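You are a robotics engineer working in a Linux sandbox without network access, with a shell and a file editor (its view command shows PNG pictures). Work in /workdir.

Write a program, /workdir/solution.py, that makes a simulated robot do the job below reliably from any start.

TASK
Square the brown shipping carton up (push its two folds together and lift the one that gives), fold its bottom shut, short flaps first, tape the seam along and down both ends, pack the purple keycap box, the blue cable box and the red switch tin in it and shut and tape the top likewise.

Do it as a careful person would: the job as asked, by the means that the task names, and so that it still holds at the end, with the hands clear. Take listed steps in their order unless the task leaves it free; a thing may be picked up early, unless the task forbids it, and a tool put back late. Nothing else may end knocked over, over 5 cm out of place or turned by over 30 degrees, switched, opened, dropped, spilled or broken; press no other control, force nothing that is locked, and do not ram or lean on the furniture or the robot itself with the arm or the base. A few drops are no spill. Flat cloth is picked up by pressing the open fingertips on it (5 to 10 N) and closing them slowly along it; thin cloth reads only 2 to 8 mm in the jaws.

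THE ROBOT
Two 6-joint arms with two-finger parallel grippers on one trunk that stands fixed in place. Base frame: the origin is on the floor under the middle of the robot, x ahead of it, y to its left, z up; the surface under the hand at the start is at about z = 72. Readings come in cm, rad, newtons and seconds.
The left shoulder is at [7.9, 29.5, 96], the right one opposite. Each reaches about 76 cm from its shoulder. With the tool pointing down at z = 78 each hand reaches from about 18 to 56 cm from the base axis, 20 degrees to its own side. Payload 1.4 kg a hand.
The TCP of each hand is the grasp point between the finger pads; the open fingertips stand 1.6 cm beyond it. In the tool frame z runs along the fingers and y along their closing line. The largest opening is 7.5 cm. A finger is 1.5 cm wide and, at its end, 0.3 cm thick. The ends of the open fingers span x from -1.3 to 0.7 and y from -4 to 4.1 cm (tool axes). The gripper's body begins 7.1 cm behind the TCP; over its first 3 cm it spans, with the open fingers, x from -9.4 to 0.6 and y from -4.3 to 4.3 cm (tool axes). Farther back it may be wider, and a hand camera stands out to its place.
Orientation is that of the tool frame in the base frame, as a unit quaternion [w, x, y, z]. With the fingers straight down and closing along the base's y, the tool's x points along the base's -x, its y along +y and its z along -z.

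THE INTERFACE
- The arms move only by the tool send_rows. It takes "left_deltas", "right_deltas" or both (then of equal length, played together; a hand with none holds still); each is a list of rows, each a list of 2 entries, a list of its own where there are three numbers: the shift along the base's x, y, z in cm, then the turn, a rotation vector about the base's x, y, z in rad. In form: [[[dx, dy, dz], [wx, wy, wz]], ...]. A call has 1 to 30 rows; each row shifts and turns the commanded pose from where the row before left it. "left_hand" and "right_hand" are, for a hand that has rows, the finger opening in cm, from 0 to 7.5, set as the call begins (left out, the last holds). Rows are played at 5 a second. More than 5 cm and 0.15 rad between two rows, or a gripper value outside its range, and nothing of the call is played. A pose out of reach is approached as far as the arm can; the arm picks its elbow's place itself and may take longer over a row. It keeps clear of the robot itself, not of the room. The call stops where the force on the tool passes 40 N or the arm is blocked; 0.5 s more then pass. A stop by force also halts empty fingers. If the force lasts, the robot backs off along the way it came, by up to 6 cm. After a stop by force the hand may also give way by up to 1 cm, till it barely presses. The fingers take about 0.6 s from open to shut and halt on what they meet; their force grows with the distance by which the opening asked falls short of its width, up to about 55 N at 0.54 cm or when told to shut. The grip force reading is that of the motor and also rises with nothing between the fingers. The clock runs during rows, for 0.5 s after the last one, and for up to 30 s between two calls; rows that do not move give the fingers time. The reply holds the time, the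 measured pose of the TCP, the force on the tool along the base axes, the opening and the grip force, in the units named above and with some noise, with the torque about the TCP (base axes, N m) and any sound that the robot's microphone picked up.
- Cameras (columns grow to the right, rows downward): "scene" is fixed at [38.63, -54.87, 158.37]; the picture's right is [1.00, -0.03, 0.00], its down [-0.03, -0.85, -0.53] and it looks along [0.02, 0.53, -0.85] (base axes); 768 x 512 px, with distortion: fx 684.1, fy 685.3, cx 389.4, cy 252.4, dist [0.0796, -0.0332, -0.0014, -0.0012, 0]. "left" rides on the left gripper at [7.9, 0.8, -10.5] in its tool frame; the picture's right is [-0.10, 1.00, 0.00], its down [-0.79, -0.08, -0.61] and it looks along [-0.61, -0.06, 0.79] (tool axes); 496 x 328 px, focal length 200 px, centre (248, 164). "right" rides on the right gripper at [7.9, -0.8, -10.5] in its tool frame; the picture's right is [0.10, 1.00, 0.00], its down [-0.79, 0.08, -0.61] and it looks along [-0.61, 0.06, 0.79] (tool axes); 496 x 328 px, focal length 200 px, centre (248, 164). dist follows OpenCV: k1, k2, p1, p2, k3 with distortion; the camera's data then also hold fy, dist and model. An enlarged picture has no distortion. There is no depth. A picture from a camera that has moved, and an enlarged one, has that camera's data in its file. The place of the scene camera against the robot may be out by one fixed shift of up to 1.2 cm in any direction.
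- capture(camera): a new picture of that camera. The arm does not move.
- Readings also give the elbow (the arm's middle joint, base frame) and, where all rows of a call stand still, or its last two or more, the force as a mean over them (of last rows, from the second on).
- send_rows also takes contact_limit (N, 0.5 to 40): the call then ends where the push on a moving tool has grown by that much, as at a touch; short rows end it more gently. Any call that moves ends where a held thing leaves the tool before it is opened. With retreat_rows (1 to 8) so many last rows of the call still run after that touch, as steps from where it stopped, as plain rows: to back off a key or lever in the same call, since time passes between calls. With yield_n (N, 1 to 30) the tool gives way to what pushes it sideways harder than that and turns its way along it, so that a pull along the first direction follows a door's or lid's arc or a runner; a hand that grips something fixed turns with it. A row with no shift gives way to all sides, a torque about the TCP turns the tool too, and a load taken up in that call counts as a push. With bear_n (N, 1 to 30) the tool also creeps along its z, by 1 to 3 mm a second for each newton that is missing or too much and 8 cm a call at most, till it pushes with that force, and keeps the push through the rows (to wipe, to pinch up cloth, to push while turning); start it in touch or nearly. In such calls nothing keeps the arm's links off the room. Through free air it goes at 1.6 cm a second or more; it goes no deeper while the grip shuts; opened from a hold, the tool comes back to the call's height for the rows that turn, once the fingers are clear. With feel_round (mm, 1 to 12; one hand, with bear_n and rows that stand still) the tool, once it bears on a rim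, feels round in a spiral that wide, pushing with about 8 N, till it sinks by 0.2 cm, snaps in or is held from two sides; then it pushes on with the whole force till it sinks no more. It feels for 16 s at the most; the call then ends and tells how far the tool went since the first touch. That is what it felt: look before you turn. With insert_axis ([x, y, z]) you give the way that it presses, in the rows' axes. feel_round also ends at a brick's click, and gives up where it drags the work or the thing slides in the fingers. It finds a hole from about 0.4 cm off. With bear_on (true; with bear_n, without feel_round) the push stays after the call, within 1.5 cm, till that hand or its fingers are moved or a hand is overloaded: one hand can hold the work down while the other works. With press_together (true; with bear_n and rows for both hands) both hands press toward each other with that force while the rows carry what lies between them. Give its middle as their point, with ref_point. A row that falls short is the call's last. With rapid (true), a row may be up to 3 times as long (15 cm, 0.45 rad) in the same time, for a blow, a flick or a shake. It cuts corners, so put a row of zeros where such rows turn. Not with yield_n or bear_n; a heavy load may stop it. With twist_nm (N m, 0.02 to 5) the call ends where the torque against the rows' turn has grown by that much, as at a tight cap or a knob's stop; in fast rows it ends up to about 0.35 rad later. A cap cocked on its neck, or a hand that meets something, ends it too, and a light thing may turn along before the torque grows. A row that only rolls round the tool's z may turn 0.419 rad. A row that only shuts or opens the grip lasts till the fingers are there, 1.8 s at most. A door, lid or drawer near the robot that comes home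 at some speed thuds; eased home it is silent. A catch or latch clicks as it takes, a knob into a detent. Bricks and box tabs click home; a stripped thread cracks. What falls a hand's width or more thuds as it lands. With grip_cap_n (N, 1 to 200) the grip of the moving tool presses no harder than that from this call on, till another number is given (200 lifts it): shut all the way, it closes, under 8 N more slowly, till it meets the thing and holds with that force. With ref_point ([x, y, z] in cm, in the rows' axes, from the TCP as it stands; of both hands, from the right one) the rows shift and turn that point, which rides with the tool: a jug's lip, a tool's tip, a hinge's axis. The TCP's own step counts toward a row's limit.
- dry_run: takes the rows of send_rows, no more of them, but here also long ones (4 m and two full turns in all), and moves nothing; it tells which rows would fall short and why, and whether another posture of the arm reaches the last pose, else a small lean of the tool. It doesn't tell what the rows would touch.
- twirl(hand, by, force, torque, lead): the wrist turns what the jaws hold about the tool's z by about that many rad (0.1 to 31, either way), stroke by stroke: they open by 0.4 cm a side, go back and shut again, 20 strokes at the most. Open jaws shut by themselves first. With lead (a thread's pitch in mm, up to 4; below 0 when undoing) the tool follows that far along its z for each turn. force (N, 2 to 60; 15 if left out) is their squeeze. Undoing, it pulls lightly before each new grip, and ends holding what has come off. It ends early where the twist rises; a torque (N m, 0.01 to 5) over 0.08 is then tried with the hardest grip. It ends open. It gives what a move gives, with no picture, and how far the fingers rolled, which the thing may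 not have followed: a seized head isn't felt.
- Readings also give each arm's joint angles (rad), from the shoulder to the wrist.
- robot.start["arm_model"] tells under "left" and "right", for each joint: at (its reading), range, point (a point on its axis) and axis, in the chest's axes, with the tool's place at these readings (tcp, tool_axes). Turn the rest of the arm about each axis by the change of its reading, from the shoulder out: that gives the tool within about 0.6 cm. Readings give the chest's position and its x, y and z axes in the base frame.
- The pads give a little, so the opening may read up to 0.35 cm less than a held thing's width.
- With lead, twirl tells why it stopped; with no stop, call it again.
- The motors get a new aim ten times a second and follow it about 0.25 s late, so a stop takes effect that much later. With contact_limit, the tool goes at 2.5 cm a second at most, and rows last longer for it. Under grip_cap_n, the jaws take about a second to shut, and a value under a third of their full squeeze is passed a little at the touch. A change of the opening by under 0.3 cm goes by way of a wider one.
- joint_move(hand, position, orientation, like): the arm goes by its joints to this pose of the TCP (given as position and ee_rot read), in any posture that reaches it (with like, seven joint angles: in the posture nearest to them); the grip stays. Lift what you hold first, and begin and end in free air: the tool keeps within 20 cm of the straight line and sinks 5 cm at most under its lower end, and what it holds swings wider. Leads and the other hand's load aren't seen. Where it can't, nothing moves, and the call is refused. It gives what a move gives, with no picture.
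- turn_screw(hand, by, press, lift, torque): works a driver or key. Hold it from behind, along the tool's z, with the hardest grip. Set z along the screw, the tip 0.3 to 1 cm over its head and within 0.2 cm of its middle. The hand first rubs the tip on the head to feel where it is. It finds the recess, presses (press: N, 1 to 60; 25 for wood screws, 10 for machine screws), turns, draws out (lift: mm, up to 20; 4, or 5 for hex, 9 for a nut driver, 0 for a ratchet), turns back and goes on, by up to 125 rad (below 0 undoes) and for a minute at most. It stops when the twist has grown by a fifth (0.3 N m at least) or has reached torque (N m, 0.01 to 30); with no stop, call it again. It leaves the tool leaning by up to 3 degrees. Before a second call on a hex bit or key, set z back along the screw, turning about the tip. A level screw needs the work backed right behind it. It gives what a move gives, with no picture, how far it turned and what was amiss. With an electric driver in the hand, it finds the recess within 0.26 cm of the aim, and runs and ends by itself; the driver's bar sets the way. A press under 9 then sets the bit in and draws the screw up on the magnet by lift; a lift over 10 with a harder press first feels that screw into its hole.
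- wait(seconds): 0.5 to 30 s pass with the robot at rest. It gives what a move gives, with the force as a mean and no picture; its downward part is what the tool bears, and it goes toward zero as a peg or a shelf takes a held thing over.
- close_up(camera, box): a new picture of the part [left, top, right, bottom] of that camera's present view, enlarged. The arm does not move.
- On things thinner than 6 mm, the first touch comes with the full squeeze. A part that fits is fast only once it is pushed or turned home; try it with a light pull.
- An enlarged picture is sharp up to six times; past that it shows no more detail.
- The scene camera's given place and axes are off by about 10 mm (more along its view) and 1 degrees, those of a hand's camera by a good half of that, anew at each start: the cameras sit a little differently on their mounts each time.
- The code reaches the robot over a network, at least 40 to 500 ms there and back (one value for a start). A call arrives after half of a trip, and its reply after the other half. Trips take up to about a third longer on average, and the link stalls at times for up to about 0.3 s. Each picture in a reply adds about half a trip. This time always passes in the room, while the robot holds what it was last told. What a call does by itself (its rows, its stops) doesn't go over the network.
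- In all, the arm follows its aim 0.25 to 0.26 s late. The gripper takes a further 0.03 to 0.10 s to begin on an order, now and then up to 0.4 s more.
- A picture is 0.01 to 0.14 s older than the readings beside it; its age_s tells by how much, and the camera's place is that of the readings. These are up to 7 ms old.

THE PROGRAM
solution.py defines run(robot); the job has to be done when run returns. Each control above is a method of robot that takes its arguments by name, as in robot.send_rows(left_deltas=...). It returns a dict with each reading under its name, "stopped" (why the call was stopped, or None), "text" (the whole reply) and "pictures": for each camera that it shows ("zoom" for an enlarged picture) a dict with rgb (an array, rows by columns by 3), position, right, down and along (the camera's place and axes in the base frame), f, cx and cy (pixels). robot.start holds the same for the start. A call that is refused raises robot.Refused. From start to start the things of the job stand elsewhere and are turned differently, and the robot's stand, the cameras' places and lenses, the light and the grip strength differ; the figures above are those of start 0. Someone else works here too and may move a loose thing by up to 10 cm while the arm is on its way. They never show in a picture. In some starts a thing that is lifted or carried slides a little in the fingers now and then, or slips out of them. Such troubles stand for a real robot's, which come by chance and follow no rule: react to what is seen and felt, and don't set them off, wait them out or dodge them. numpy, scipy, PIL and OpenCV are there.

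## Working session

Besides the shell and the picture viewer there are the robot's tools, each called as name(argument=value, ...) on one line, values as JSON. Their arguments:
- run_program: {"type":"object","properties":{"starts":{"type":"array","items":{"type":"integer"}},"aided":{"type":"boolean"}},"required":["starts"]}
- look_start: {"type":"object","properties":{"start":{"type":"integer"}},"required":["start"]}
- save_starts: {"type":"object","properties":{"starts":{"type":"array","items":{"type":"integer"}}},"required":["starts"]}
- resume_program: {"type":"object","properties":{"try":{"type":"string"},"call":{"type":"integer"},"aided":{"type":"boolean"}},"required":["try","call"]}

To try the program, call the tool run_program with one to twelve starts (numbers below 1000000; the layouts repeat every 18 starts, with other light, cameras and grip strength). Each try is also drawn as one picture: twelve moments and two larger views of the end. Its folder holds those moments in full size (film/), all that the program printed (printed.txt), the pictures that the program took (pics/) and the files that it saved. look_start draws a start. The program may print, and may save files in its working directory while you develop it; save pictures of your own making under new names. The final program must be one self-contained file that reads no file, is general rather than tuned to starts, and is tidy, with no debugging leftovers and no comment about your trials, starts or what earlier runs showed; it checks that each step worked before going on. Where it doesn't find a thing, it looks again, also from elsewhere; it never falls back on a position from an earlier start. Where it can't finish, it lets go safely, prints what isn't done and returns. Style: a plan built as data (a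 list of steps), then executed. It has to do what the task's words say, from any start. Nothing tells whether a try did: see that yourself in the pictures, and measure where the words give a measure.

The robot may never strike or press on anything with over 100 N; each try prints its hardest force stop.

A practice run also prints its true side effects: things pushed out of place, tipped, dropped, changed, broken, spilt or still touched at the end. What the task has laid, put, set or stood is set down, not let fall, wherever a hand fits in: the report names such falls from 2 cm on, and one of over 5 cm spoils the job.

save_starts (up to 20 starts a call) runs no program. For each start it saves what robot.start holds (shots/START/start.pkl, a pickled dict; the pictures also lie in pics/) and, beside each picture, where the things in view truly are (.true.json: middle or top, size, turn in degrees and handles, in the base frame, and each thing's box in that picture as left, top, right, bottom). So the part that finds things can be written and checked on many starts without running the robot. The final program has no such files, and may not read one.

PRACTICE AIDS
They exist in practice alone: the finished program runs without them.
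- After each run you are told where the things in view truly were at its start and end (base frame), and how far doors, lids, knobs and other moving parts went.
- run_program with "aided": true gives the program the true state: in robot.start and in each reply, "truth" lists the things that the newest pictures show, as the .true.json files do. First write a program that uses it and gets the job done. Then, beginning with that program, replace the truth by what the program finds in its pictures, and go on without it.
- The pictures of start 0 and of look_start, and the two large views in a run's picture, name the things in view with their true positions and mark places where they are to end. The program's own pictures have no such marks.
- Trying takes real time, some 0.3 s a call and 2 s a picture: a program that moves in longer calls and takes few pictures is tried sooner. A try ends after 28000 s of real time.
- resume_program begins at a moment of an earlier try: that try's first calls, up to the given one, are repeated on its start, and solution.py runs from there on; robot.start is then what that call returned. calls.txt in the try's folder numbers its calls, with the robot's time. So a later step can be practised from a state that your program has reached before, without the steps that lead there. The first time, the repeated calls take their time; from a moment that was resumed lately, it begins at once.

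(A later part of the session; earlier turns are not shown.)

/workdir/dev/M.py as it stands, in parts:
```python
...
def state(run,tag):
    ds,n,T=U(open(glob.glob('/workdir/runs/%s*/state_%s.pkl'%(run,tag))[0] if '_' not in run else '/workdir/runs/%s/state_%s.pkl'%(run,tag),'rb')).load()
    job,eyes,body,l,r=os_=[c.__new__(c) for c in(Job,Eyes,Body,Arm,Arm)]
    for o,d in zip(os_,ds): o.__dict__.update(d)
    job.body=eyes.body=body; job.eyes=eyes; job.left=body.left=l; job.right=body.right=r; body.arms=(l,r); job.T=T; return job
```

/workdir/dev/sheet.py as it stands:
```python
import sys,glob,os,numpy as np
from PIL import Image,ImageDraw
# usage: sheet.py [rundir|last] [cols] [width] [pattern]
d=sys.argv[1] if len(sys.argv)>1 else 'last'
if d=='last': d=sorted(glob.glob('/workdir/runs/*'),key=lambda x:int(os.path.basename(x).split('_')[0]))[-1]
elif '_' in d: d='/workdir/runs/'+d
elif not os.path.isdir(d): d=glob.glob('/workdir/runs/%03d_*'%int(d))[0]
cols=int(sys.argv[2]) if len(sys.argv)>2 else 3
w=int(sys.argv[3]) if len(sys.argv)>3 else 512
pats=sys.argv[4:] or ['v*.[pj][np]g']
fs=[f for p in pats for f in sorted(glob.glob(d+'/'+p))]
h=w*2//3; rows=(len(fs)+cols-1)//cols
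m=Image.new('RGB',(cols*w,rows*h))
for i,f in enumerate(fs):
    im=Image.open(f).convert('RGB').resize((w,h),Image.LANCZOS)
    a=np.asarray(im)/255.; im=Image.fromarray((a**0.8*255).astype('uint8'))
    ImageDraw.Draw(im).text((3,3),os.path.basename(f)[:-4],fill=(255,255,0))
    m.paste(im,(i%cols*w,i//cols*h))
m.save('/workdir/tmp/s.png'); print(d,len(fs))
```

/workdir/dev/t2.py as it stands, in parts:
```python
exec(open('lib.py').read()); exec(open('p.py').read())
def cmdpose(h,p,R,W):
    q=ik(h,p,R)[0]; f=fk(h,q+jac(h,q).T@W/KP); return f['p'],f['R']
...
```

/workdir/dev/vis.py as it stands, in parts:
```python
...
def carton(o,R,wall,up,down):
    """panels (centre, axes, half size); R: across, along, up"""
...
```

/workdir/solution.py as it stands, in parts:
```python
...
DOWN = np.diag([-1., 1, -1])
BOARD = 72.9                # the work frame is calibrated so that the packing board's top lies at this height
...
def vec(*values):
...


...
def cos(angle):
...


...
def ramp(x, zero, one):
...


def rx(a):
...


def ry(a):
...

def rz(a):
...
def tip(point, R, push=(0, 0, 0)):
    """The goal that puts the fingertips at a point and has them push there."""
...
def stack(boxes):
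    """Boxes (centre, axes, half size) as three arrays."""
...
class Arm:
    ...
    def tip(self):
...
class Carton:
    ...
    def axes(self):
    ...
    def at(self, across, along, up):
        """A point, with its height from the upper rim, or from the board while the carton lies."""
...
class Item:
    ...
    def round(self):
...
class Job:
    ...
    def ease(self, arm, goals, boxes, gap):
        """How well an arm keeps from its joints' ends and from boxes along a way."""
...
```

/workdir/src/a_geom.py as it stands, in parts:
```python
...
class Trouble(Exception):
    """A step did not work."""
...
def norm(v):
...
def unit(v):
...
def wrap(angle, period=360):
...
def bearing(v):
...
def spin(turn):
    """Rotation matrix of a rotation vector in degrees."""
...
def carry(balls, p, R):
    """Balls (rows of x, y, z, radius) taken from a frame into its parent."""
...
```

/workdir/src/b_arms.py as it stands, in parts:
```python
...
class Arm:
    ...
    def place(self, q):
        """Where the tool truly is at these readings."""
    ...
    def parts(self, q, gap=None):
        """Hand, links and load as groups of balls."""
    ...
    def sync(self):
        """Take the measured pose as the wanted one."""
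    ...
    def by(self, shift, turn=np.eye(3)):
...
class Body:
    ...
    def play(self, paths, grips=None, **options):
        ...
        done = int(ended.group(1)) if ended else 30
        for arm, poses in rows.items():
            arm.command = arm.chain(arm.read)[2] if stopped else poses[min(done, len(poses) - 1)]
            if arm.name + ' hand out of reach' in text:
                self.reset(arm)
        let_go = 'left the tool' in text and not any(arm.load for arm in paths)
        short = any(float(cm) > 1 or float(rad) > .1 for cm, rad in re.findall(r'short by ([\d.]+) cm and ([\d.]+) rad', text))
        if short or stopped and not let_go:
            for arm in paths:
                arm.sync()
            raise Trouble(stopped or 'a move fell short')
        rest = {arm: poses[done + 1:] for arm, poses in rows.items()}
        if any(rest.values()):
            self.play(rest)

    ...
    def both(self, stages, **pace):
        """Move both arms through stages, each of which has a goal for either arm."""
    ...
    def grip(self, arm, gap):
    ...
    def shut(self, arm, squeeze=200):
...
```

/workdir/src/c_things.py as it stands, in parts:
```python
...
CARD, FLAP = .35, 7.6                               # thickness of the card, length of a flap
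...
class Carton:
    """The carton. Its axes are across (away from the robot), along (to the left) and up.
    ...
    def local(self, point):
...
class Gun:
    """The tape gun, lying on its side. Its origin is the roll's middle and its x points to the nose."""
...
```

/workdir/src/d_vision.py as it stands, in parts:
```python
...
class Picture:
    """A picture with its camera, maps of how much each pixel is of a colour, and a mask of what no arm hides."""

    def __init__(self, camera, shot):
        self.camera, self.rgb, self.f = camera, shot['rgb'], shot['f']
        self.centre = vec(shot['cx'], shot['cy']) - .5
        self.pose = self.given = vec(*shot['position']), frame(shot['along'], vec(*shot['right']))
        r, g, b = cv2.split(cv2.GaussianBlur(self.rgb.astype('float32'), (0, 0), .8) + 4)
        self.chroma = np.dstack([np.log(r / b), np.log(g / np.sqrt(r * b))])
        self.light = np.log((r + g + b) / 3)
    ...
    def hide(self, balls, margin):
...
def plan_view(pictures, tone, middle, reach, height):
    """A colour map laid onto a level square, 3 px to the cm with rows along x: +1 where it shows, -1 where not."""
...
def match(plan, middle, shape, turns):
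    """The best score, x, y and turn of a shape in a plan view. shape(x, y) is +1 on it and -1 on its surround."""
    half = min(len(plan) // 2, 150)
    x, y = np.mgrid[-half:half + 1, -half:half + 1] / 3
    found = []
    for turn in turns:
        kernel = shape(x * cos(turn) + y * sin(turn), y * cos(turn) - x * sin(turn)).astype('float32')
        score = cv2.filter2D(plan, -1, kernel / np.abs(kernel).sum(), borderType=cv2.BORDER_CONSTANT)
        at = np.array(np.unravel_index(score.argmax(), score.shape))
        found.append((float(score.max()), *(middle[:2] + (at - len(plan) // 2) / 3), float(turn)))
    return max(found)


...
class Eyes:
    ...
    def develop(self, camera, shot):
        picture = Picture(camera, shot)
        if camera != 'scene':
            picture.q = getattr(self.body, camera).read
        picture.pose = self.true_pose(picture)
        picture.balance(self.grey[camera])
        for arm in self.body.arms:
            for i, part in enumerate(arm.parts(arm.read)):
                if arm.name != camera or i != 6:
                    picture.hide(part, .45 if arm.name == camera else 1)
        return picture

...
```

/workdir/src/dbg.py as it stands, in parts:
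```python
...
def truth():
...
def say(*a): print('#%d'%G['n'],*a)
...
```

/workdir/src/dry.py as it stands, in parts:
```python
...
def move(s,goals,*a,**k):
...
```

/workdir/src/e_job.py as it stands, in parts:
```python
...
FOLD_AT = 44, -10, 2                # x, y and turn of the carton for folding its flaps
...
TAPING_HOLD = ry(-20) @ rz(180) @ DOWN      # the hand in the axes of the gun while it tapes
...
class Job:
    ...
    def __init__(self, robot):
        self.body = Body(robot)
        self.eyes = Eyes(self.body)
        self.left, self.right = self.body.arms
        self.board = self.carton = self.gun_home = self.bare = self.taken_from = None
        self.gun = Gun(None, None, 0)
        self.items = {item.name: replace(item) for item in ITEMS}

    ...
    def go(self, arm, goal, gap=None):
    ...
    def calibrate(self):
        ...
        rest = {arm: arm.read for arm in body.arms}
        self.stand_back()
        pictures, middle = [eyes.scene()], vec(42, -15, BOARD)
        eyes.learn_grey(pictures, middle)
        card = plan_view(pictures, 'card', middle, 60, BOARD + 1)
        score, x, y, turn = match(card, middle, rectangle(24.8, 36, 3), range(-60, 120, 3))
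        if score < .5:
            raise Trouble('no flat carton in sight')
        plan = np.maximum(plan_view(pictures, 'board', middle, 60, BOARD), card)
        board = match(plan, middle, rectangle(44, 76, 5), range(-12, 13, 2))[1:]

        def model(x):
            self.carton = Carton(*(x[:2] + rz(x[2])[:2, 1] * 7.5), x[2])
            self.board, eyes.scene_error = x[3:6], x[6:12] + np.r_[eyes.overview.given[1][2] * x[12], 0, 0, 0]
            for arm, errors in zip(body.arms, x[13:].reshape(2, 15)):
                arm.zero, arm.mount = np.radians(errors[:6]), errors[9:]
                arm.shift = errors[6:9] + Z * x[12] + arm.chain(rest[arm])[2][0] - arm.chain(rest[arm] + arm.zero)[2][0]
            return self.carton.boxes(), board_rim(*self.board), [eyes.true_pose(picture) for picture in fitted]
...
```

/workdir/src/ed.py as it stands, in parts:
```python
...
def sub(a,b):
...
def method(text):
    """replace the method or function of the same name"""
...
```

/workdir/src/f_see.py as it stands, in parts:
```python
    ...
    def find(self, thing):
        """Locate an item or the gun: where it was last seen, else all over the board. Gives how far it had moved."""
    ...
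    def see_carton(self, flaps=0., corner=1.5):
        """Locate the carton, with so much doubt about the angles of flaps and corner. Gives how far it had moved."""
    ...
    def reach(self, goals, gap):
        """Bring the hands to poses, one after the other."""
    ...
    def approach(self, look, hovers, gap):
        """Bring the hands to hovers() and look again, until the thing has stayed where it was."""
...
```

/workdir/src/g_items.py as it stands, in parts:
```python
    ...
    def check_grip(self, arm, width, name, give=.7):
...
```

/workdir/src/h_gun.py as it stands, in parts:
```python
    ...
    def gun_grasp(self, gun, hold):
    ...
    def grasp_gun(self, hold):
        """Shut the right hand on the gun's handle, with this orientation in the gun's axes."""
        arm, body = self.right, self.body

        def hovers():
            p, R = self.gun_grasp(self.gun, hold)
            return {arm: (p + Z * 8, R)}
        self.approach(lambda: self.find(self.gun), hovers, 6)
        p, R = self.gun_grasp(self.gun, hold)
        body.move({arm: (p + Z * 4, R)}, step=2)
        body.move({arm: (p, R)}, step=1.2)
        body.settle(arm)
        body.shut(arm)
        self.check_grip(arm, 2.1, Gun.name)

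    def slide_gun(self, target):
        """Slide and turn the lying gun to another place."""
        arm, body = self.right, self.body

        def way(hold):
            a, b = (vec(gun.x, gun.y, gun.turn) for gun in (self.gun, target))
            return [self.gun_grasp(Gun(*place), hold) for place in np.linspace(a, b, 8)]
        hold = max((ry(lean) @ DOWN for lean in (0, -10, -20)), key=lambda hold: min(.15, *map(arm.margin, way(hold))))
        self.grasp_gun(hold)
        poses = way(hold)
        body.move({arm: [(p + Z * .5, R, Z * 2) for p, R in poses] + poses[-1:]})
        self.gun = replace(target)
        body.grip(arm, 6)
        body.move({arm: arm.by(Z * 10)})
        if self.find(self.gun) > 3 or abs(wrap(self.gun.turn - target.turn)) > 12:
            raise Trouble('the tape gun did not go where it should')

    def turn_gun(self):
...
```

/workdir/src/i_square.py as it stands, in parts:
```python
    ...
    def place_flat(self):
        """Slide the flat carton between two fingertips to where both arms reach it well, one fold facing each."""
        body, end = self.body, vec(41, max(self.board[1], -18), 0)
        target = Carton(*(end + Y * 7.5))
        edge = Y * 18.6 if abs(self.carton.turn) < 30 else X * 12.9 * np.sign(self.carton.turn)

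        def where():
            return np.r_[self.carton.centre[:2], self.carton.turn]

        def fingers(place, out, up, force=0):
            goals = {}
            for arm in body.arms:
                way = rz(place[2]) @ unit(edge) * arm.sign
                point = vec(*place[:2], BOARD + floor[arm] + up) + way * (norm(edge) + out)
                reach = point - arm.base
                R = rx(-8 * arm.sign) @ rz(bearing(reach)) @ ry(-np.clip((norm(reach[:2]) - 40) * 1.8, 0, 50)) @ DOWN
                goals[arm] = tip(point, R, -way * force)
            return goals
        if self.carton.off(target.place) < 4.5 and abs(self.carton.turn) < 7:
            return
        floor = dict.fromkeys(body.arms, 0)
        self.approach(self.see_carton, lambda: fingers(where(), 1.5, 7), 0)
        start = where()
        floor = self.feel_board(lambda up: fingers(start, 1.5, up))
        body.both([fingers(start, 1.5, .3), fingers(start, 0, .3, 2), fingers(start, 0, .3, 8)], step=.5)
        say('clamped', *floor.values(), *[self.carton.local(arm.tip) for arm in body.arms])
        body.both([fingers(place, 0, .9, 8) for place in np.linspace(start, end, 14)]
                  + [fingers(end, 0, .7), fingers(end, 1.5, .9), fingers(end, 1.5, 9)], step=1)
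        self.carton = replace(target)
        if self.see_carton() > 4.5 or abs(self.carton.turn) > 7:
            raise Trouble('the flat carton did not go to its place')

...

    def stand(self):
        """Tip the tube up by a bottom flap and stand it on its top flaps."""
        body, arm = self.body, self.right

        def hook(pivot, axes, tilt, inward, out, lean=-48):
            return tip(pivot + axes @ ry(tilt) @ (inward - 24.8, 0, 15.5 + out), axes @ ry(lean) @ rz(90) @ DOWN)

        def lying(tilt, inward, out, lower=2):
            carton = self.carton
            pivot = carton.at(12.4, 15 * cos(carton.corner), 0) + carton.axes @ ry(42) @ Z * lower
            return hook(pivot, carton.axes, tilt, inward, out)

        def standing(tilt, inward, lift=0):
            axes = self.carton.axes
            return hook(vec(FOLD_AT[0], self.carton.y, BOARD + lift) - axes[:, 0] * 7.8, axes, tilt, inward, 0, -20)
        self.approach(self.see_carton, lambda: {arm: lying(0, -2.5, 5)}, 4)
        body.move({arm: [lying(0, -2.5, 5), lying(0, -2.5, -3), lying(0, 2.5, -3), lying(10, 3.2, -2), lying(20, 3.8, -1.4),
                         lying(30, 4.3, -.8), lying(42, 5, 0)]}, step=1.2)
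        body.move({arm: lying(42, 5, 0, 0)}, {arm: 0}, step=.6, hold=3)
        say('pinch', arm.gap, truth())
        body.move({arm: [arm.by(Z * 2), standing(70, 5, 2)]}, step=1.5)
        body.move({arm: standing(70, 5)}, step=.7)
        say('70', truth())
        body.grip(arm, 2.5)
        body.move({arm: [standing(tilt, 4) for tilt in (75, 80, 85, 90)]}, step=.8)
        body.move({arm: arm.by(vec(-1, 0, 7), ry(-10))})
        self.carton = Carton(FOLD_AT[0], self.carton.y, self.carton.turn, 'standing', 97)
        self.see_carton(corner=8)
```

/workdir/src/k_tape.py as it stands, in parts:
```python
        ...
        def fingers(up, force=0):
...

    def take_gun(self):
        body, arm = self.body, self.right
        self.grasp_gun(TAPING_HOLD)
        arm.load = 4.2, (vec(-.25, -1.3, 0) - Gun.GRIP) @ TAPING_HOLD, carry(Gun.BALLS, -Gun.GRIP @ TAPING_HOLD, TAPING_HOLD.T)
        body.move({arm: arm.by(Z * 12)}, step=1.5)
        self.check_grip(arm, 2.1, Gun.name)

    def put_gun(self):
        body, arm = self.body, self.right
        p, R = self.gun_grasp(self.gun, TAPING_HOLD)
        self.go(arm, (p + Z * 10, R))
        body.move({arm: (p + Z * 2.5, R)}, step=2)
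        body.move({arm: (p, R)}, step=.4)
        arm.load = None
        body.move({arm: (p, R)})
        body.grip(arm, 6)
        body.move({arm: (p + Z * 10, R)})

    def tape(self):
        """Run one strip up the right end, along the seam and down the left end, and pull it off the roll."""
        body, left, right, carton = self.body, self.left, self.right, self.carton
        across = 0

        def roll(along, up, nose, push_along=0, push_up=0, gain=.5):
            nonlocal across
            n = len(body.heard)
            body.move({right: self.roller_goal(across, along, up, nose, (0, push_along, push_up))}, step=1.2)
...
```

```bash
cd /workdir
cat dev/M.py; cat src/mk.sh src/ed.py src/dry.py src/t2.py
cat > dev/s1.py <<'E'
from M import *
import itertools
job=state('058_start22',4); body=job.body
for a in body.arms: a.q=a.rest
def way(c,arm,yaw,flip,s0,shift,xe):
    out=[]
    piv0=c.at(12.4,15*cos(c.corner),0); piv1=vec(xe-7.8,c.y,BOARD)
    for t,inw in [(0,-2),(0,3.5),(20,3.5),(45,3.5),(70,3.5),(90,3.5),(90,-1.5)]:
        piv=piv0+(piv1-piv0)*ramp(t,20,70)
        out.append(tip(piv+c.axes@ry(t)@(inw-24.8,shift,15.5), c.axes@ry(max(t,s0)-90)@rx(-arm.sign*yaw)@rz(90*flip)@DOWN))
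    return out
for x,y in (38,-9),(41,-9),(45,-9),(38,-13),(41,5),(38,0):
    job.carton.x,job.carton.y=x,y; c=job.carton
    far=stack([(vec(60,0,BOARD-50),np.eye(3),(100,200,50))])
    for s0 in 0,10,20:
        best=[]
        for arm in body.arms:
            r=max((round(job.ease(arm,way(c,arm,yaw,flip,s0,sh,xe),far,3),1),yaw,flip,sh,xe) for yaw in (0,15,30,45) for flip in (1,-1) for sh in (-4,0,4) for xe in (34,38))
            best.append(r)
        print(x,y,s0,*[tuple(map(float,b)) for b in best])
E
cd dev; time python3 s1.py
```

```text
import runpy,json,glob,numpy as np,io,pickle
_M=runpy.run_path('/workdir/solution.py'); g=_M['run'].__globals__; globals().update({k:v for k,v in g.items() if not k.startswith('__')})
def qof(f):
    j=json.load(open(f)); s=1 if 'left' in f else -1; a=Arm('a',s)
    C=frame(vec(*j['along']),vec(*j['right'])); T=frame(vec(-.61,-.06*s,.79),vec(-.1*s,1,0)); R=C@T.T
    a.gap=7.5; return a,a.inverse(vec(*j['position'])-R@(7.9,.8*s,-10.5),R)
def state(run,tag):
    ds,n,T=U(open(glob.glob('/workdir/runs/%s*/state_%s.pkl'%(run,tag))[0] if '_' not in run else '/workdir/runs/%s/state_%s.pkl'%(run,tag),'rb')).load()
    job,eyes,body,l,r=os_=[c.__new__(c) for c in(Job,Eyes,Body,Arm,Arm)]
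    for o,d in zip(os_,ds): o.__dict__.update(d)
    job.body=eyes.body=body; job.eyes=eyes; job.left=body.left=l; job.right=body.right=r; body.arms=(l,r); job.T=T; return job
#!/bin/bash
# mk.sh [-r RUNDIR TAG] test.py   (dev build)
cd /workdir/src
B=""
if [ "$1" == "-r" ]; then f=$(ls /workdir/runs/$2/state_$3.pkl /workdir/runs/$2_*/state_$3.pkl 2>/dev/null); shift 3; B="BLOB='$(python3 -c "import zlib,base64;print(base64.b64encode(zlib.compress(open('$f','rb').read())).decode())")'"; fi
(cat [a-z]_*.py dbg.py; echo "$B"; cat "$@" tail.py) > ../solution.py
python3 -m py_compile ../solution.py; date +%T
import glob,sys
def sub(a,b):
    hit=[f for f in sorted(glob.glob('/workdir/src/[a-z]_*.py'))+['/workdir/src/dbg.py'] if a in open(f).read()]
    if len(hit)!=1 or open(hit[0]).read().count(a)!=1: print('!! NOT UNIQUE',hit,a[:70]); return
    s=open(hit[0]).read(); open(hit[0],'w').write(s.replace(a,b))
def method(text):
    """replace the method or function of the same name"""
    import re
    text=text.strip('\n'); m=re.match(r'( *)def (\w+)\(',text); ind,name=m.groups()
    pat=re.compile(r'^%sdef %s\(.*?(?=\n+ {0,%d}\S|\n*\Z)'%(ind,name,len(ind)),re.S|re.M)
    hit=[f for f in sorted(glob.glob('/workdir/src/[a-z]_*.py')) if pat.search(open(f).read())]
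    if len(hit)!=1 or len(pat.findall(open(hit[0]).read()))!=1: print('!! NOT UNIQUE',hit,name); return
    s=open(hit[0]).read(); open(hit[0],'w').write(pat.sub(lambda _:text,s))
# dry.py: run solution.py (built with -r) against an ideal robot with vision stubbed; report margins and clearances
import pickle,sys,numpy as np,runpy,inspect
from scipy.spatial.transform import Rotation as Ro
M=runpy.run_path('/workdir/solution.py'); g=M['run'].__globals__
Job,Body,Eyes,Arm=[g[k] for k in('Job','Body','Eyes','Arm')]
def where(): return next((f.function,f.lineno) for f in inspect.stack()[2:] if isinstance(f.frame.f_locals.get('self'),Job) and f.function not in('go','approach'))
def play(s,paths,grips=None,**k):
    for a in paths: a.read=a.q; a.command=paths[a][-1]
    for a,v in (grips or {}).items(): a.gap=v
_move=Body.move
def move(s,goals,*a,**k):
    _move(s,goals,*a,**k); o=[]
    for arm,gs in goals.items():
        gs=gs if isinstance(gs,list) else [gs]
        w=min(gs,key=arm.margin)
        if arm.margin(w)<.03: o.append('%s margin %.2f %s'%(arm.name,arm.margin(w),(arm.inverse(w[0]-arm.shift,w[1])-arm.zero).round(2).tolist()))
        c=g['box_gap'](arm.balls(arm.q)[:-7],g['CHEST'])
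        if c<1: o.append('chest %.1f'%c)
    d=g['ball_gap'](s.left.balls(s.left.q),s.right.balls(s.right.q))
    if d<1.5: o.append('load %.1f'%d)
    L=s.right.load; s.right.load=None; d=g['ball_gap'](s.left.balls(s.left.q),s.right.balls(s.right.q)); s.right.load=L
    if d<4: o.append('pair %.1f'%d)
    if o: print(where(),*o)
g['G']['r']={}; Body.play=play; Body.move=move; Body.call=lambda *a,**k:{}
Job.see_carton=lambda *a,**k:0; Job.find=lambda *a,**k:0; Job.check_grip=lambda *a,**k:0
_ro=Job.roller; Job.roller=lambda s:_ro(s)+s.carton.axes[:,1]*2*(s.carton.local(_ro(s))[2]>1 and s.carton.local(_ro(s))[1]<-11.5)-g['Z']*2*(s.carton.local(_ro(s))[2]>0 and 13>s.carton.local(_ro(s))[1]>11.5)
Job.packed=lambda *a:1; Eyes.scene=Eyes.hand=lambda *a,**k:0
for k in('keep','save','st','DEBUG_TAPE')+(() if 'v' in sys.argv else ('say',)): g[k]=lambda *a,**k:0
M['run'](None)
def run(robot):
    job=begin(robot); Job.taping_place=lambda s:(45.5,-16,45)
    for a in job.body.arms: a.choose_rest(job.eyes.overview.given[0])
    for i,(n,f,*a) in list(enumerate(PLAN))[3:]:
        try: f(job,*a)
        except Trouble as e: print(i,n,'TROUBLE',e)
38 -9 0 (-1.6, 45.0, -1.0, -4.0, 34.0) (-4.0, 0.0, 1.0, 0.0, 34.0)
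38 -9 10 (-2.0, 30.0, 1.0, 4.0, 38.0) (-1.7, 30.0, 1.0, 4.0, 38.0)
38 -9 20 (-1.7, 45.0, 1.0, 4.0, 38.0) (-1.7, 0.0, 1.0, 0.0, 34.0)
41 -9 0 (-2.8, 30.0, -1.0, 4.0, 34.0) (-4.1, 0.0, 1.0, 0.0, 34.0)
41 -9 10 (-2.0, 30.0, 1.0, 4.0, 38.0) (-1.7, 0.0, 1.0, 0.0, 34.0)
41 -9 20 (-1.7, 45.0, 1.0, 4.0, 38.0) (-0.8, 0.0, 1.0, -4.0, 34.0)
45 -9 0 (-2.6, 45.0, -1.0, 0.0, 38.0) (-3.9, 0.0, 1.0, 0.0, 34.0)
45 -9 10 (-2.0, 30.0, 1.0, 4.0, 38.0) (-1.6, 0.0, -1.0, 0.0, 34.0)
45 -9 20 (0.0, 45.0, -1.0, 4.0, 38.0) (0.7, 15.0, 1.0, 0.0, 34.0)
38 -13 0 (-1.6, 45.0, -1.0, 0.0, 34.0) (-4.0, 0.0, 1.0, 4.0, 34.0)
38 -13 10 (-2.5, 45.0, 1.0, 4.0, 38.0) (-1.7, 0.0, 1.0, 4.0, 34.0)
38 -13 20 (-2.5, 45.0, 1.0, 4.0, 38.0) (-1.7, 0.0, 1.0, 4.0, 34.0)
41 5 0 (-4.7, 15.0, -1.0, -4.0, 38.0) (-2.3, 30.0, 1.0, 0.0, 34.0)
41 5 10 (-1.5, 15.0, 1.0, -4.0, 38.0) (-1.7, 30.0, -1.0, 0.0, 38.0)
41 5 20 (-0.7, 30.0, 1.0, -4.0, 38.0) (-0.9, 30.0, -1.0, -4.0, 38.0)
38 0 0 (-3.3, 30.0, -1.0, -4.0, 34.0) (-2.7, 30.0, 1.0, 4.0, 34.0)
38 0 10 (-1.6, 45.0, -1.0, -4.0, 38.0) (-1.5, 15.0, -1.0, 0.0, 38.0)
38 0 20 (-1.5, 45.0, 1.0, -4.0, 38.0) (-1.5, 45.0, -1.0, 4.0, 38.0)
real	0m4.224s
user	0m4.148s
sys	0m0.112s
```

```bash
cd /workdir/dev; cat > s1.py <<'E'
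from M import *
job=state('058_start22',4); body=job.body
for a in body.arms: a.q=a.rest
far=stack([(vec(60,0,BOARD-50),np.eye(3),(100,200,50))])
def pose(x,y,t,inw,s,arm,yaw,flip):
    return tip(vec(x,y,BOARD)+ry(t)@(inw-24.8,0,15.5), ry(s-90)@rx(-arm.sign*yaw)@rz(90*flip)@DOWN)
arm=job.right
for flip in 1,-1:
  print('start flip',flip,' cols: s0 20,25,30,35 x yaw 0,15,30')
  for x in 38,42,46:
    for y in -15,-9,0:
        print(x,y,*[np.array([min(9,job.ease(arm,[pose(x+12.4,y,0,i,s,arm,yaw,flip) for i in(-1.5,3.5)],far,3)) for yaw in(0,15,30)]) for s in(20,25,30,35)])
  print('end cols: tilt 70,80,90 x yaw')
  for x in 34,38,42:
    for y in -15,-9,0:
        print(x,y,*[np.array([job.ease(arm,[pose(x-7.8,y,t,i,t,arm,yaw,flip) for i in(-1.,3.5)],far,3) for yaw in(0,15,30)]) for t in(70,80,90)])
E
python3 s1.py
```

```text
start flip 1  cols: s0 20,25,30,35 x yaw 0,15,30
38 -15 [-2.7 -2.7 -2.1] [-1.8 -1.9 -1.5] [-0.9 -1.  -0.9] [-0.6 -0.5 -0.5]
38 -9 [-2.7 -2.7 -2.6] [-1.8 -1.9 -2.2] [-0.9 -1.  -1.4] [-0.6 -0.5 -0.6]
38 0 [-2.7 -2.7 -2.6] [-1.8 -1.9 -2.2] [-0.9 -1.  -1.4] [-0.6 -0.5 -0.6]
42 -15 [-0.2 -1.1 -2.2] [ 0.7 -0.9 -1.6] [ 0.9  0.1 -0.8] [ 1.3  1.  -0.1]
42 -9 [-0.2 -1.1 -1.6] [ 0.7 -0.9 -0.8] [0.9 0.1 0.1] [1.3 1.  1.1]
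42 0 [-0.2 -1.1 -1.6] [ 0.7 -0.9 -0.8] [0.9 0.1 0.1] [1.3 1.  1.1]
46 -15 [ 0.8  0.2 -1.5] [ 2.3  0.7 -1. ] [ 3.7  1.4 -0.3] [4.3 2.  0.4]
46 -9 [0.8 1.  0.5] [2.3 2.5 0.9] [3.7 3.3 1.4] [5.1 4.  1.9]
46 0 [0.8 1.  0.8] [2.3 2.5 2. ] [3.7 3.3 2.6] [5.1 4.  3.5]
end cols: tilt 70,80,90 x yaw
34 -15 [2.8 4.4 5.6] [1.8 3.2 4.4] [-0.1  1.4  2.6]
34 -9 [2.4 4.6 6.5] [1.1 3.3 5.1] [-1.4  1.2  3.2]
34 0 [0.8 4.2 7.1] [-2.   2.5  5.5] [-4.9 -2.8  3.2]
38 -15 [3.1 4.6 5.8] [1.4 2.9 4.1] [-1.5  0.4  1.7]
38 -9 [2.5 4.7 6.6] [0.5 2.8 4.7] [-4.9 -0.3  2.2]
38 0 [0.6 4.1 7. ] [-4.9  1.2  4.9] [-4.9 -4.9 -0.3]
42 -15 [3.1 4.7 5.8] [0.8 2.4 3.6] [-4.9 -3.2  0.3]
42 -9 [2.4 4.6 6.5] [-0.7  2.   4.1] [-4.9 -4.9 -0.9]
42 0 [-1.1  3.7  6.7] [-4.9 -4.9  2.8] [-4.9 -4.9 -4.9]
start flip -1  cols: s0 20,25,30,35 x yaw 0,15,30
38 -15 [-10.4  -4.4 -23.7] [-9.2 -2.  -9.7] [-8.1 -1.3 -4.9] [-7.1 -1.3 -1.4]
38 -9 [-10.5  -2.2 -22.2] [-9.7 -2.9 -2.7] [-8.9 -3.2 -2. ] [-8.3 -3.4 -1.3]
38 0 [-10.5  -3.   -1.9] [-10.   -3.8  -1.8] [-9.5 -4.4 -1.5] [-9.1 -4.7 -1.7]
42 -15 [ -2.3  -3.  -12.5] [-2.7 -2.1 -3. ] [-2.8 -1.3 -2.1] [-2.8 -0.6 -1.3]
42 -9 [-4.5 -1.  -5.9] [-4.8 -0.5 -1.7] [-4.9 -0.7 -1.3] [-4.9 -1.  -0.7]
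42 0 [-6.3 -0.9 -0.8] [-6.6 -1.7  0.3] [-6.6 -2.4  0.1] [-6.6 -2.8 -0.5]
46 -15 [-0.8 -2.1 -4.1] [-0.1 -1.5 -1.4] [-0.2 -0.7 -0.9] [-0.4  0.  -0.2]
46 -9 [-1.1 -0.3 -2. ] [-1.8  0.1 -0.5] [-2.2  0.7 -0.1] [-2.5  0.4  0.4]
46 0 [-3.2  0.3  0.7] [-3.9 -0.3  1.4] [-4.3 -1.   0.9] [-4.5 -1.5  0.4]
end cols: tilt 70,80,90 x yaw
34 -15 [0.1 2.1 3.9] [1.3 2.8 4.1] [0.7 2.1 3.2]
34 -9 [-1.9 -0.2  1.2] [-0.4  0.9  1.9] [0.2 1.6 2.4]
34 0 [-4.  -2.6 -1.6] [-2.5 -1.4 -0.8] [-1.4 -0.5 -0.1]
38 -15 [0.9 2.6 4.1] [1.8 3.1 4.3] [-0.2  1.4  2.5]
38 -9 [-1.   0.6  1.8] [0.2 1.3 2.3] [-0.9  1.5  2.7]
38 0 [-3.1 -1.7 -0.8] [-1.8 -0.8 -0.2] [-4.9 -0.1  0.3]
42 -15 [1.5 2.9 4.2] [1.7 3.1 4.2] [-1.9  0.2  1.5]
42 -9 [-0.2  1.1  2.2] [0.7 1.7 2.6] [-4.9  0.1  2.3]
42 0 [-2.3 -1.  -0.2] [-1.2 -0.3  0.3] [-4.9 -4.9  0.7]
```

```bash
cd /workdir; grep -B3 -A4 'left the tool' runs/058_start19/log.txt | cut -c1-330; sed -n '76,80p' runs/058_start19/calls.txt | cut -c1-200; grep -B3 -A4 'left the tool' runs/058_start20/log.txt | cut -c1-330; sed -n '/STEP 3/,$p' runs/058_start20/log.txt | cut -c1-200;  sed -n '/STEP 3/,$p' runs/058_start23/log.txt | cut -c1-200; sed -n '/STEP 1/,$p' runs/058_start27/log.txt | cut -c1-330 | head
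```

```text
#39 STEP 1 find the tape gun and the things to pack
#50 SAVED 1 8s
#50 STEP 2 make room on the board
  [79] stopped in row 5 (left hand): the held thing left the tool; the commanded pose is now the measured one
Could not make room on the board: stopped in row 5 (left hand): the held thing left the tool; the commanded pose is now the measured one
#79 TROUBLE #79 stopped in row 5 (left hand): the held thing left the tool; the commanded pose is now the  [('make_room', 1261), ('set_aside', 1242), ('pick', 1201)] T? [ 32.  -16.6  73.5] -2 t0 w178 b 0? 0 0 0 t 0 0 0 0
  [83] stopped in row 1 (left hand): the held thing left the tool; the commanded pose is now the measured one
Could not let go: stopped in row 1 (left hand): the held thing left the tool; the commanded pose is now the measured one
#108 SAVED 2 10s
#108 STEP 3 lay the tape gun ready
#120 SAVED 3 10s
#120 STEP 4 square the carton up
76 158.2 s send_rows
77 160.2 s send_rows
78 163.6 s send_rows
79 166.3 s send_rows
80 166.4 s close_up
#38 STEP 1 find the tape gun and the things to pack
#49 SAVED 1 8s
#49 STEP 2 make room on the board
  [60] stopped in row 5 (left hand): the held thing left the tool; the commanded pose is now the measured one
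Could not make room on the board: stopped in row 5 (left hand): the held thing left the tool; the commanded pose is now the measured one
#60 TROUBLE #60 stopped in row 5 (left hand): the held thing left the tool; the commanded pose is now the  [('make_room', 1261), ('set_aside', 1242), ('pick', 1201)] T? [ 44.6 -15.8  73.5] -3 t0 w178? b 0? 0? 0 0 t 0? 0? 0 0
#127 SAVED 2 10s
#127 STEP 3 lay the tape gun ready
Could not lay the tape gun ready: the tape gun did not go where it should
#140 TROUBLE #140 the tape gun did not go where it should [('turn_gun', 1308), ('slide_gun', 1302)] T? [ 44.6 -15.8  73.5] -3 t0 w178 b 0 0 0? 0? t 0 0 0? 0?
#127 STEP 3 lay the tape gun ready
Could not lay the tape gun ready: the tape gun did not go where it should
#140 TROUBLE #140 the tape gun did not go where it should [('turn_gun', 1308), ('slide_gun', 1302)] T? [ 44.6 -15.8  73.5] -3 t0 w178 b 0 0 0? 0? t 0 0 0? 0?
Could not lay the tape gun ready: the tape gun did not go where it should
#157 TROUBLE #157 the tape gun did not go where it should [('turn_gun', 1308), ('slide_gun', 1302)] T? [ 44.6 -15.8  73.5] -3 t0 w178 b 0 0 0? 0? t 0 0 0? 0?
#104 STEP 3 lay the tape gun ready
#107 spot tape [ 55.4 -53.2   7.3  -0.    0.    0. ] 0.89 63 [51.0, -53.4, 75.8] 6.0
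Could not lay the tape gun ready: the tape gun did not go where it should
#117 TROUBLE #117 the tape gun did not go where it should [('turn_gun', 1308), ('slide_gun', 1302)] T [ 49.  -24.6  73.5] 1 t0 w178 b 0 0 0? 0? t 0 0 0? 0?
Could not lay the tape gun ready: the tape gun did not go where it should
#134 TROUBLE #134 the tape gun did not go where it should [('turn_gun', 1308), ('slide_gun', 1302)] T? [ 49.  -24.6  73.5] 1 t0 w178 b 0 0 0? 0? t 0 0 0? 0?
Could not lay the tape gun ready: the tape gun did not go where it should
#153 TROUBLE #153 the tape gun did not go where it should [('turn_gun', 1308), ('slide_gun', 1302)] T? [ 49.  -24.6  73.5] 1 t0 w178 b 0 0 0? 0? t 0 0 0? 0?
#39 STEP 1 find the tape gun and the things to pack
  [40] right hand out of reach, approached as far as the arm can: row 22 (row 22: the arm would meet the robot's body; short by 1.3 cm and 0.052 rad)
Could not find the tape gun and the things to pack: a move fell short
#41 TROUBLE #41 a move fell short [('survey', 1083), ('find', 1075), ('peer', 1065)] T? [ 42.4 -13.   73.5] 66 t0 w178 b 0 0 0 0 t - 0? 0 0
  [48] right hand out of reach, approached as far as the arm can: row 23 (row 23: the arm would meet the robot's body; short by 1.4 cm and 0.052 rad)
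Could not find the tape gun and the things to pack: a move fell short
#49 TROUBLE #49 a move fell short [('survey', 1083), ('find', 1075), ('peer', 1065)] T? [ 42.4 -13.   73.5] 66 t0 w178? b 0 0 0 0 t - 0? 0 0
  [57] right hand out of reach, approached as far as the arm can: row 23 (row 23: the arm would meet the robot's body; short by 1.3 cm and 0.052 rad)
Could not find the tape gun and the things to pack: a move fell short
#58 TROUBLE #58 a move fell short [('survey', 1083), ('find', 1075), ('peer', 1065)] T? [ 42.4 -13.   73.5] 66 t0 w178? b 0 0 0 0 t - 0? 0 0
```

```bash
cd /workdir/dev; cat > s2.py <<'E'
from M import *
for r,t in ('058_start20',2),('058_start23',2),('058_start27',0),('058_start22',2),('058_start19',2),('058_start24',2),('058_start26',2),('058_start33',2):
    j=state(r,t); T=[v for k,v in j.T.items() if 'gun' in k][0]
    print(r,j.board,'gun',T['centre'],T['yaw'],j.gun.x and vec(j.gun.x,j.gun.y,j.gun.turn), np.degrees(j.right.zero))
    try:
        j=state(r,3); T=[v for k,v in j.T.items() if 'gun' in k][0]; print('    after',vec(j.gun.x,j.gun.y,j.gun.turn),T['centre'],T['yaw'])
    except Exception: pass
E
python3 s2.py; cd ..; python3 dev/sheet.py 058_start20 3 1500 fail
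```

```text
058_start20 [ 47.7 -15.9  -2.4] gun [44.6, -44.6, 75.8] 2.0 [ 48.6 -43.4   3.4] [-0.3 -0.6  2.6 -0.4  0.3  0.4]
058_start23 [ 52.2 -25.4   1.1] gun [51.0, -53.4, 75.8] 6.0 [ 54.7 -53.    6.5] [ 0.1 -0.4  0.5 -6.1  0.1 -1. ]
058_start27 [11.6  2.6 16. ] gun [36.2, -45.1, 75.8] 4.0 None [-0.5 -0.6  1.5 -0.2  0.7 -2.8]
058_start22 [ 41.1 -18.5  -0.5] gun [39.6, -47.4, 75.8] 5.0 [ 42.6 -46.1   5.3] [-1.2 -0.4  1.8  0.4  2.7  2.2]
    after [ 42.3 -49.6  43.2] [40.8, -52.7, 75.8] 43.0
058_start19 [ 37.2 -15.9  -2.1] gun [34.5, -44.0, 75.8] 3.0 [ 38.1 -43.4   3.9] [ 0.  -0.6  1.8 -5.9 -0.7  1.1]
    after [ 38.6 -47.   43.8] [36.7, -49.7, 75.8] 44.0
058_start24 [ 37.3 -22.8  -2.3] gun [34.9, -51.6, 75.8] 3.0 [ 38.3 -50.5   3.7] [-0.4  0.4  2.1 -1.   2.  -0.2]
    after [ 38.5 -54.2  45.4] [36.8, -57.3, 75.8] 45.0
058_start26 [ 36.8 -28.   -2. ] gun [34.5, -56.9, 75.8] 3.0 [ 37.7 -55.5   3.8] [ 0.1 -0.6  0.5  1.5 -0.2 -0.9]
    after [ 38.  -59.1  44. ] [36.3, -62.5, 75.8] 44.0
058_start33 [36.4 -4.9  0.3] gun [35.7, -33.8, 75.8] 6.0 [ 38.6 -32.2   5.9] [ 0.4  0.2  0.7  0.9 -2.8 -0.9]
    after [ 39.1 -36.   44.7] [37.9, -39.4, 75.8] 45.0Traceback (most recent call last):
    fh = fp.fileno()
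         ^^^^^^^^^
AttributeError: '_idat' object has no attribute 'fileno'

During handling of the above exception, another exception occurred:

Traceback (most recent call last):
  File "/workdir/dev/sheet.py", line 19, in <module>
    m.save('/workdir/tmp/s.png'); print(d,len(fs))
    ~~~~~~^^^^^^^^^^^^^^^^^^^^^^
ValueError: cannot write empty image
```

```bash
cd /workdir; cat dev/sheet.py; head -3 runs/058_start27/log.txt; ls runs/058_start27/pics | head -5; ls runs/058_start20/*.jpg
```

```text
import sys,glob,os,numpy as np
from PIL import Image,ImageDraw
# usage: sheet.py [rundir|last] [cols] [width] [pattern]
d=sys.argv[1] if len(sys.argv)>1 else 'last'
if d=='last': d=sorted(glob.glob('/workdir/runs/*'),key=lambda x:int(os.path.basename(x).split('_')[0]))[-1]
elif '_' in d: d='/workdir/runs/'+d
elif not os.path.isdir(d): d=glob.glob('/workdir/runs/%03d_*'%int(d))[0]
cols=int(sys.argv[2]) if len(sys.argv)>2 else 3
w=int(sys.argv[3]) if len(sys.argv)>3 else 512
pats=sys.argv[4:] or ['v*.[pj][np]g']
fs=[f for p in pats for f in sorted(glob.glob(d+'/'+p))]
h=w*2//3; rows=(len(fs)+cols-1)//cols
m=Image.new('RGB',(cols*w,rows*h))
for i,f in enumerate(fs):
    im=Image.open(f).convert('RGB').resize((w,h),Image.LANCZOS)
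    a=np.asarray(im)/255.; im=Image.fromarray((a**0.8*255).astype('uint8'))
    ImageDraw.Draw(im).text((3,3),os.path.basename(f)[:-4],fill=(255,255,0))
    m.paste(im,(i%cols*w,i//cols*h))
m.save('/workdir/tmp/s.png'); print(d,len(fs))
#0 STEP 0 find the flat carton
#39 cal 17 0.79 [ 42.4 -12.7  66.3  11.6   2.6  16. ] [ 0.1  0.4  0.6 -0.4  0.2  1.6] [-0.5 -0.6  1.5 -0.2  0.7 -2.8] T?? [ 42.4 -13.   73.5] 66 t
#39 SAVED 0 7s
000_left.json
000_left.png
000_right.json
000_right.png
000_scene.json
runs/058_start20/v001_survey.jpg
runs/058_start20/v002_survey.jpg
runs/058_start20/v003_survey.jpg
runs/058_start20/v004_survey.jpg
runs/058_start20/v005_fail60.jpg
runs/058_start20/v006_fail60.jpg
runs/058_start20/v007_fail60.jpg
runs/058_start20/v008_fail140.jpg
runs/058_start20/v009_fail140.jpg
runs/058_start20/v010_fail140.jpg
runs/058_start20/v011_fail157.jpg
runs/058_start20/v012_fail157.jpg
runs/058_start20/v013_fail157.jpg
runs/058_start20/v014_fail.jpg
runs/058_start20/v015_fail.jpg
runs/058_start20/v016_fail.jpg
```

```bash
cd /workdir; python3 dev/sheet.py 058_start20 2 640 'v005*' 'v006*' 'v008*' '../058_start27/pics/000_scene.png'
```

```text
/workdir/runs/058_start20 4
```

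View /workdir/tmp/s.png

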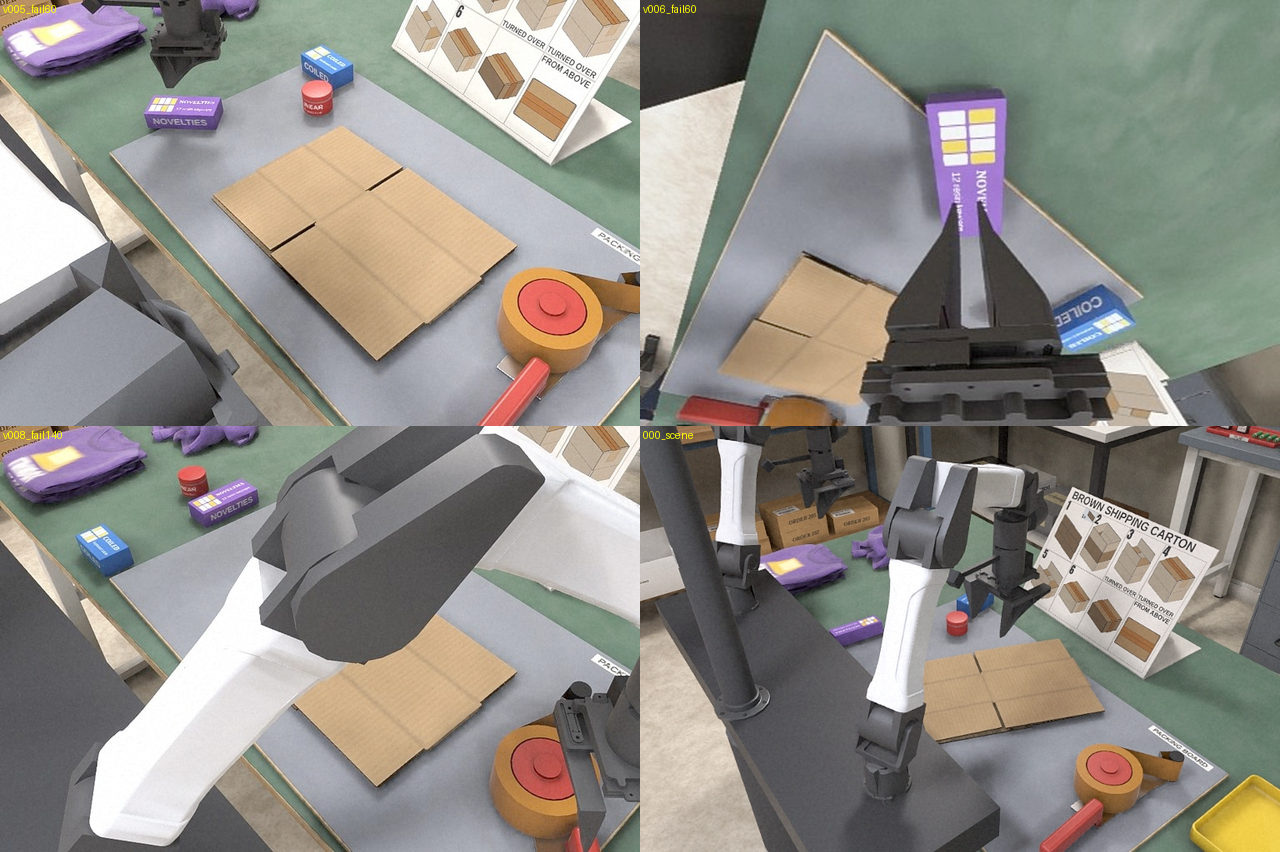

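```bash
cd /workdir/src; cat > /tmp/e.py <<'E'
from ed import *
sub("""        for arm in self.body.arms:
            for i, part in enumerate(arm.parts(arm.read)):""","""        picture.hide(np.mgrid[-8:17:4, -42:43:4, 86:91:4, 0:1].reshape(4, -1).T, 1)
        for arm in self.body.arms:
            for i, part in enumerate(arm.parts(arm.read)):""")
sub("a mask of what no arm hides","a mask of what the robot does not hide")
sub("""        plan = np.maximum(plan_view(pictures, 'board', middle, 60, BOARD), card)
        board = match""","""        middle = vec(x, y, BOARD)
        plan = np.maximum(*(plan_view(pictures, tone, middle, 52, BOARD) for tone in ('board', 'card')))
        board = match""")
sub("""    found = []
    for turn in turns:""","""    far = np.hypot(*(np.indices(plan.shape) - len(plan) // 2)) / 600
    found = []
    for turn in turns:""")
sub("""        at = np.array(np.unravel_index(score.argmax(), score.shape))
        found.append((float(score.max()), *(middle[:2] + (at - len(plan) // 2) / 3), float(turn)))""",
"""        at = np.unravel_index((score - far).argmax(), score.shape)
        found.append((float(score[at]), *(middle[:2] + (vec(*at) - len(plan) // 2) / 3), float(turn)))""")
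sub("""            for arm in paths:
                arm.sync()
""","""            for arm in paths:
                arm.sync()
                if f'({arm.name} hand): the held thing left' in text:
                    arm.load = None
""")
# gun
sub("self.board = self.carton = self.gun_home = self.bare = self.taken_from = None","self.board = self.carton = self.bare = self.taken_from = self.gun_home = self.gun_hold = None")
sub("""        body.shut(arm)
        self.check_grip(arm, 2.1, Gun.name)

    def slide_gun""","""        body.shut(arm)
        self.check_grip(arm, 2.1, Gun.name)
        self.gun_hold = hold
        arm.load = 4.2, (vec(-.25, -1.3, 0) - Gun.GRIP) @ hold, carry(Gun.BALLS, -Gun.GRIP @ hold, hold.T)
        body.move({arm: arm.by(Z * 2.5)}, step=1.2)

    def put_gun(self):
        \"\"\"Lay the gun down where it is meant to lie.\"\"\"
        body, arm = self.body, self.right
        p, R = self.gun_grasp(self.gun, self.gun_hold)
        if norm(arm.pose[0] - p) > 5:
            self.go(arm, (p + Z * 10, R))
        body.move({arm: (p + Z * 2.5, R)}, step=2)
        body.move({arm: (p, R)}, step=.4)
        arm.load = None
        body.move({arm: (p, R)})
        body.grip(arm, 6)
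        body.move({arm: (p + Z * 10, R)})

    def slide_gun""")
s=open('k_tape.py').read(); a=s.index("    def put_gun"); b=s.index("    def tape(self)"); open('k_tape.py','w').write(s[:a]+s[b:])
sub('"""Shut the right hand on the gun\'s handle, with this orientation in the gun\'s axes."""','"""Lift the gun a little by its handle, the right hand having this orientation in the gun\'s axes."""')
method('''
    def take_gun(self):
        self.grasp_gun(TAPING_HOLD)
        self.body.move({self.right: self.right.by(Z * 10)}, step=1.5)
        self.check_grip(self.right, 2.1, Gun.name)
''')
method('''
    def slide_gun(self, target):
        """Move and turn the lying gun to another place."""
        arm = self.right

        def way(hold):
            a, b = (vec(gun.x, gun.y, wrap(gun.turn)) for gun in (self.gun, target))
            return [self.gun_grasp(Gun(*place, vec(2.5, 0, 0)), hold) for place in np.linspace(a, b, 8)]
        hold = max((ry(lean) @ DOWN for lean in (0, -10, -20)), key=lambda hold: min(.15, *map(arm.margin, way(hold))))
        self.grasp_gun(hold)
        self.body.move({arm: way(hold)})
        self.gun = replace(target)
        self.put_gun()
        say('gun', self.find(self.gun), self.gun.centre - target.centre, self.gun.turn - target.turn)
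        if norm(self.gun.centre - target.centre) > 3 or abs(wrap(self.gun.turn - target.turn)) > 12:
            raise Trouble('the tape gun did not go where it should')
''')
import glob
for f in glob.glob('[a-z]_*.py'):
    s=open(f).read(); open(f,'w').write(s.replace('slide_gun','move_gun'))
# flat clamp
sub("""                R = rx(-8 * arm.sign) @ rz(bearing(reach)) @ ry(-np.clip((norm(reach[:2]) - 40) * 1.8, 0, 50)) @ DOWN
""","""                lean = unit(np.cross(reach, Z)) * np.clip((norm(reach[:2]) - 40) * 1.8, 0, 50) + np.cross(Z, way) * 12 * by_folds
                R = spin(lean) @ rz(place[2] if by_folds else bearing(reach)) @ DOWN
""")
sub("""        edge = Y * 18.6 if abs(self.carton.turn) < 30 else X * 12.9 * np.sign(self.carton.turn)
""","""        by_folds = abs(self.carton.turn) < 30
        edge = Y * 18.6 if by_folds else X * 12.9 * np.sign(self.carton.turn)
""")
sub("""[fingers(start, 1.5, .3), fingers(start, 0, .3, 2), fingers(start, 0, .3, 8)]""","[fingers(start, 1.5, .2), fingers(start, 0, .2, 2), fingers(start, 0, .2, 5)]")
sub("""        body.both([fingers(place, 0, .9, 8) for place in np.linspace(start, end, 14)]
                  + [fingers(end, 0, .7), fingers(end, 1.5, .9), fingers(end, 1.5, 9)], step=1)""","""        body.both([fingers(place, 0, .3, 5) for place in np.linspace(start, end, 14)], step=1)
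        say('slid', *[target.local(arm.tip) for arm in body.arms])
        body.both([fingers(end, 0, .3), fingers(end, 1.5, .6), fingers(end, 1.5, 9)], step=1)""")
method('''
    def stand(self):
        """Tip the tube up by a bottom flap and stand it on its top flaps."""
        body, arm = self.body, self.right

        def fork(pivot, tilt, gap, depth=5, shift=(0, 0, 0)):
            """The upper flap's edge rests on the lower finger while the tube is tipped about its far edge."""
            axes = self.carton.axes
            R = axes @ ry(np.clip(tilt, 37, 72) - 90) @ rx(12) @ rz(90) @ DOWN
            return tip(pivot + axes @ (ry(tilt) @ (-24.8, 0, 15.5) + shift) + R @ (0, -gap / 2, depth), R)

        def lying(*way):
            return fork(self.carton.at(12.4, 15 * cos(self.carton.corner), 0), *way)
        self.approach(self.see_carton, lambda: {arm: lying(0, 6.5, 5, (-5.5, 0, 6))}, 6.5)
        stood = Carton(FOLD_AT[0] - 2, min(self.carton.y, -5), self.carton.turn, 'standing', 95)
        foot = vec(stood.x, stood.y, BOARD) - stood.axes[:, 0] * 7.8
        body.move({arm: [lying(0, 6.5, 5, (-5.5, 0, 0)), lying(0, 6.5, 5, (-.5, 0, 0))]}, step=1.2)
        body.move({arm: [lying(tilt, 6.5) for tilt in (10, 20)]}, step=1.2)
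        say('forked', truth())
        for tilt, gap in (28, 4), (34, 2), (38, 0):
            body.move({arm: lying(tilt, gap)}, {arm: gap}, step=.8, hold=2, grip_cap_n=200)
        say('pinch', arm.gap, truth())
        self.check_grip(arm, CARD, 'bottom flap', .2)
        body.move({arm: [arm.by(Z * 2), fork(foot + Z * 2, 72, 0)]}, step=1.5)
        body.move({arm: fork(foot, 72, 0)}, step=.7)
        say('72', truth())
        self.carton = stood
        body.grip(arm, 2.5)
        body.move({arm: [fork(foot, tilt, 0, 4) for tilt in (78, 84, 90)]}, step=.8)
        body.move({arm: arm.by(vec(-1, 0, 7), ry(-10))})
        self.see_carton(corner=8)
''')
E
PYTHONPATH=. python3 /tmp/e.py; python3 - <<'E'
import sys; sys.path.insert(0,'/workdir/dev')
from M import *
print((ry(37-90)@rz(90)@DOWN).round(2)*10, spin(np.cross(Z,Y)*12)@-Z*10, spin(unit(np.cross(X,Z))*30)@-Z*10)
E
```

```text
[[ -0.  -6.   8.]
 [-10.   0.   0.]
 [ -0.  -8.  -6.]] [ 0.  -2.1 -9.8] [ 5.   0.  -8.7]
```

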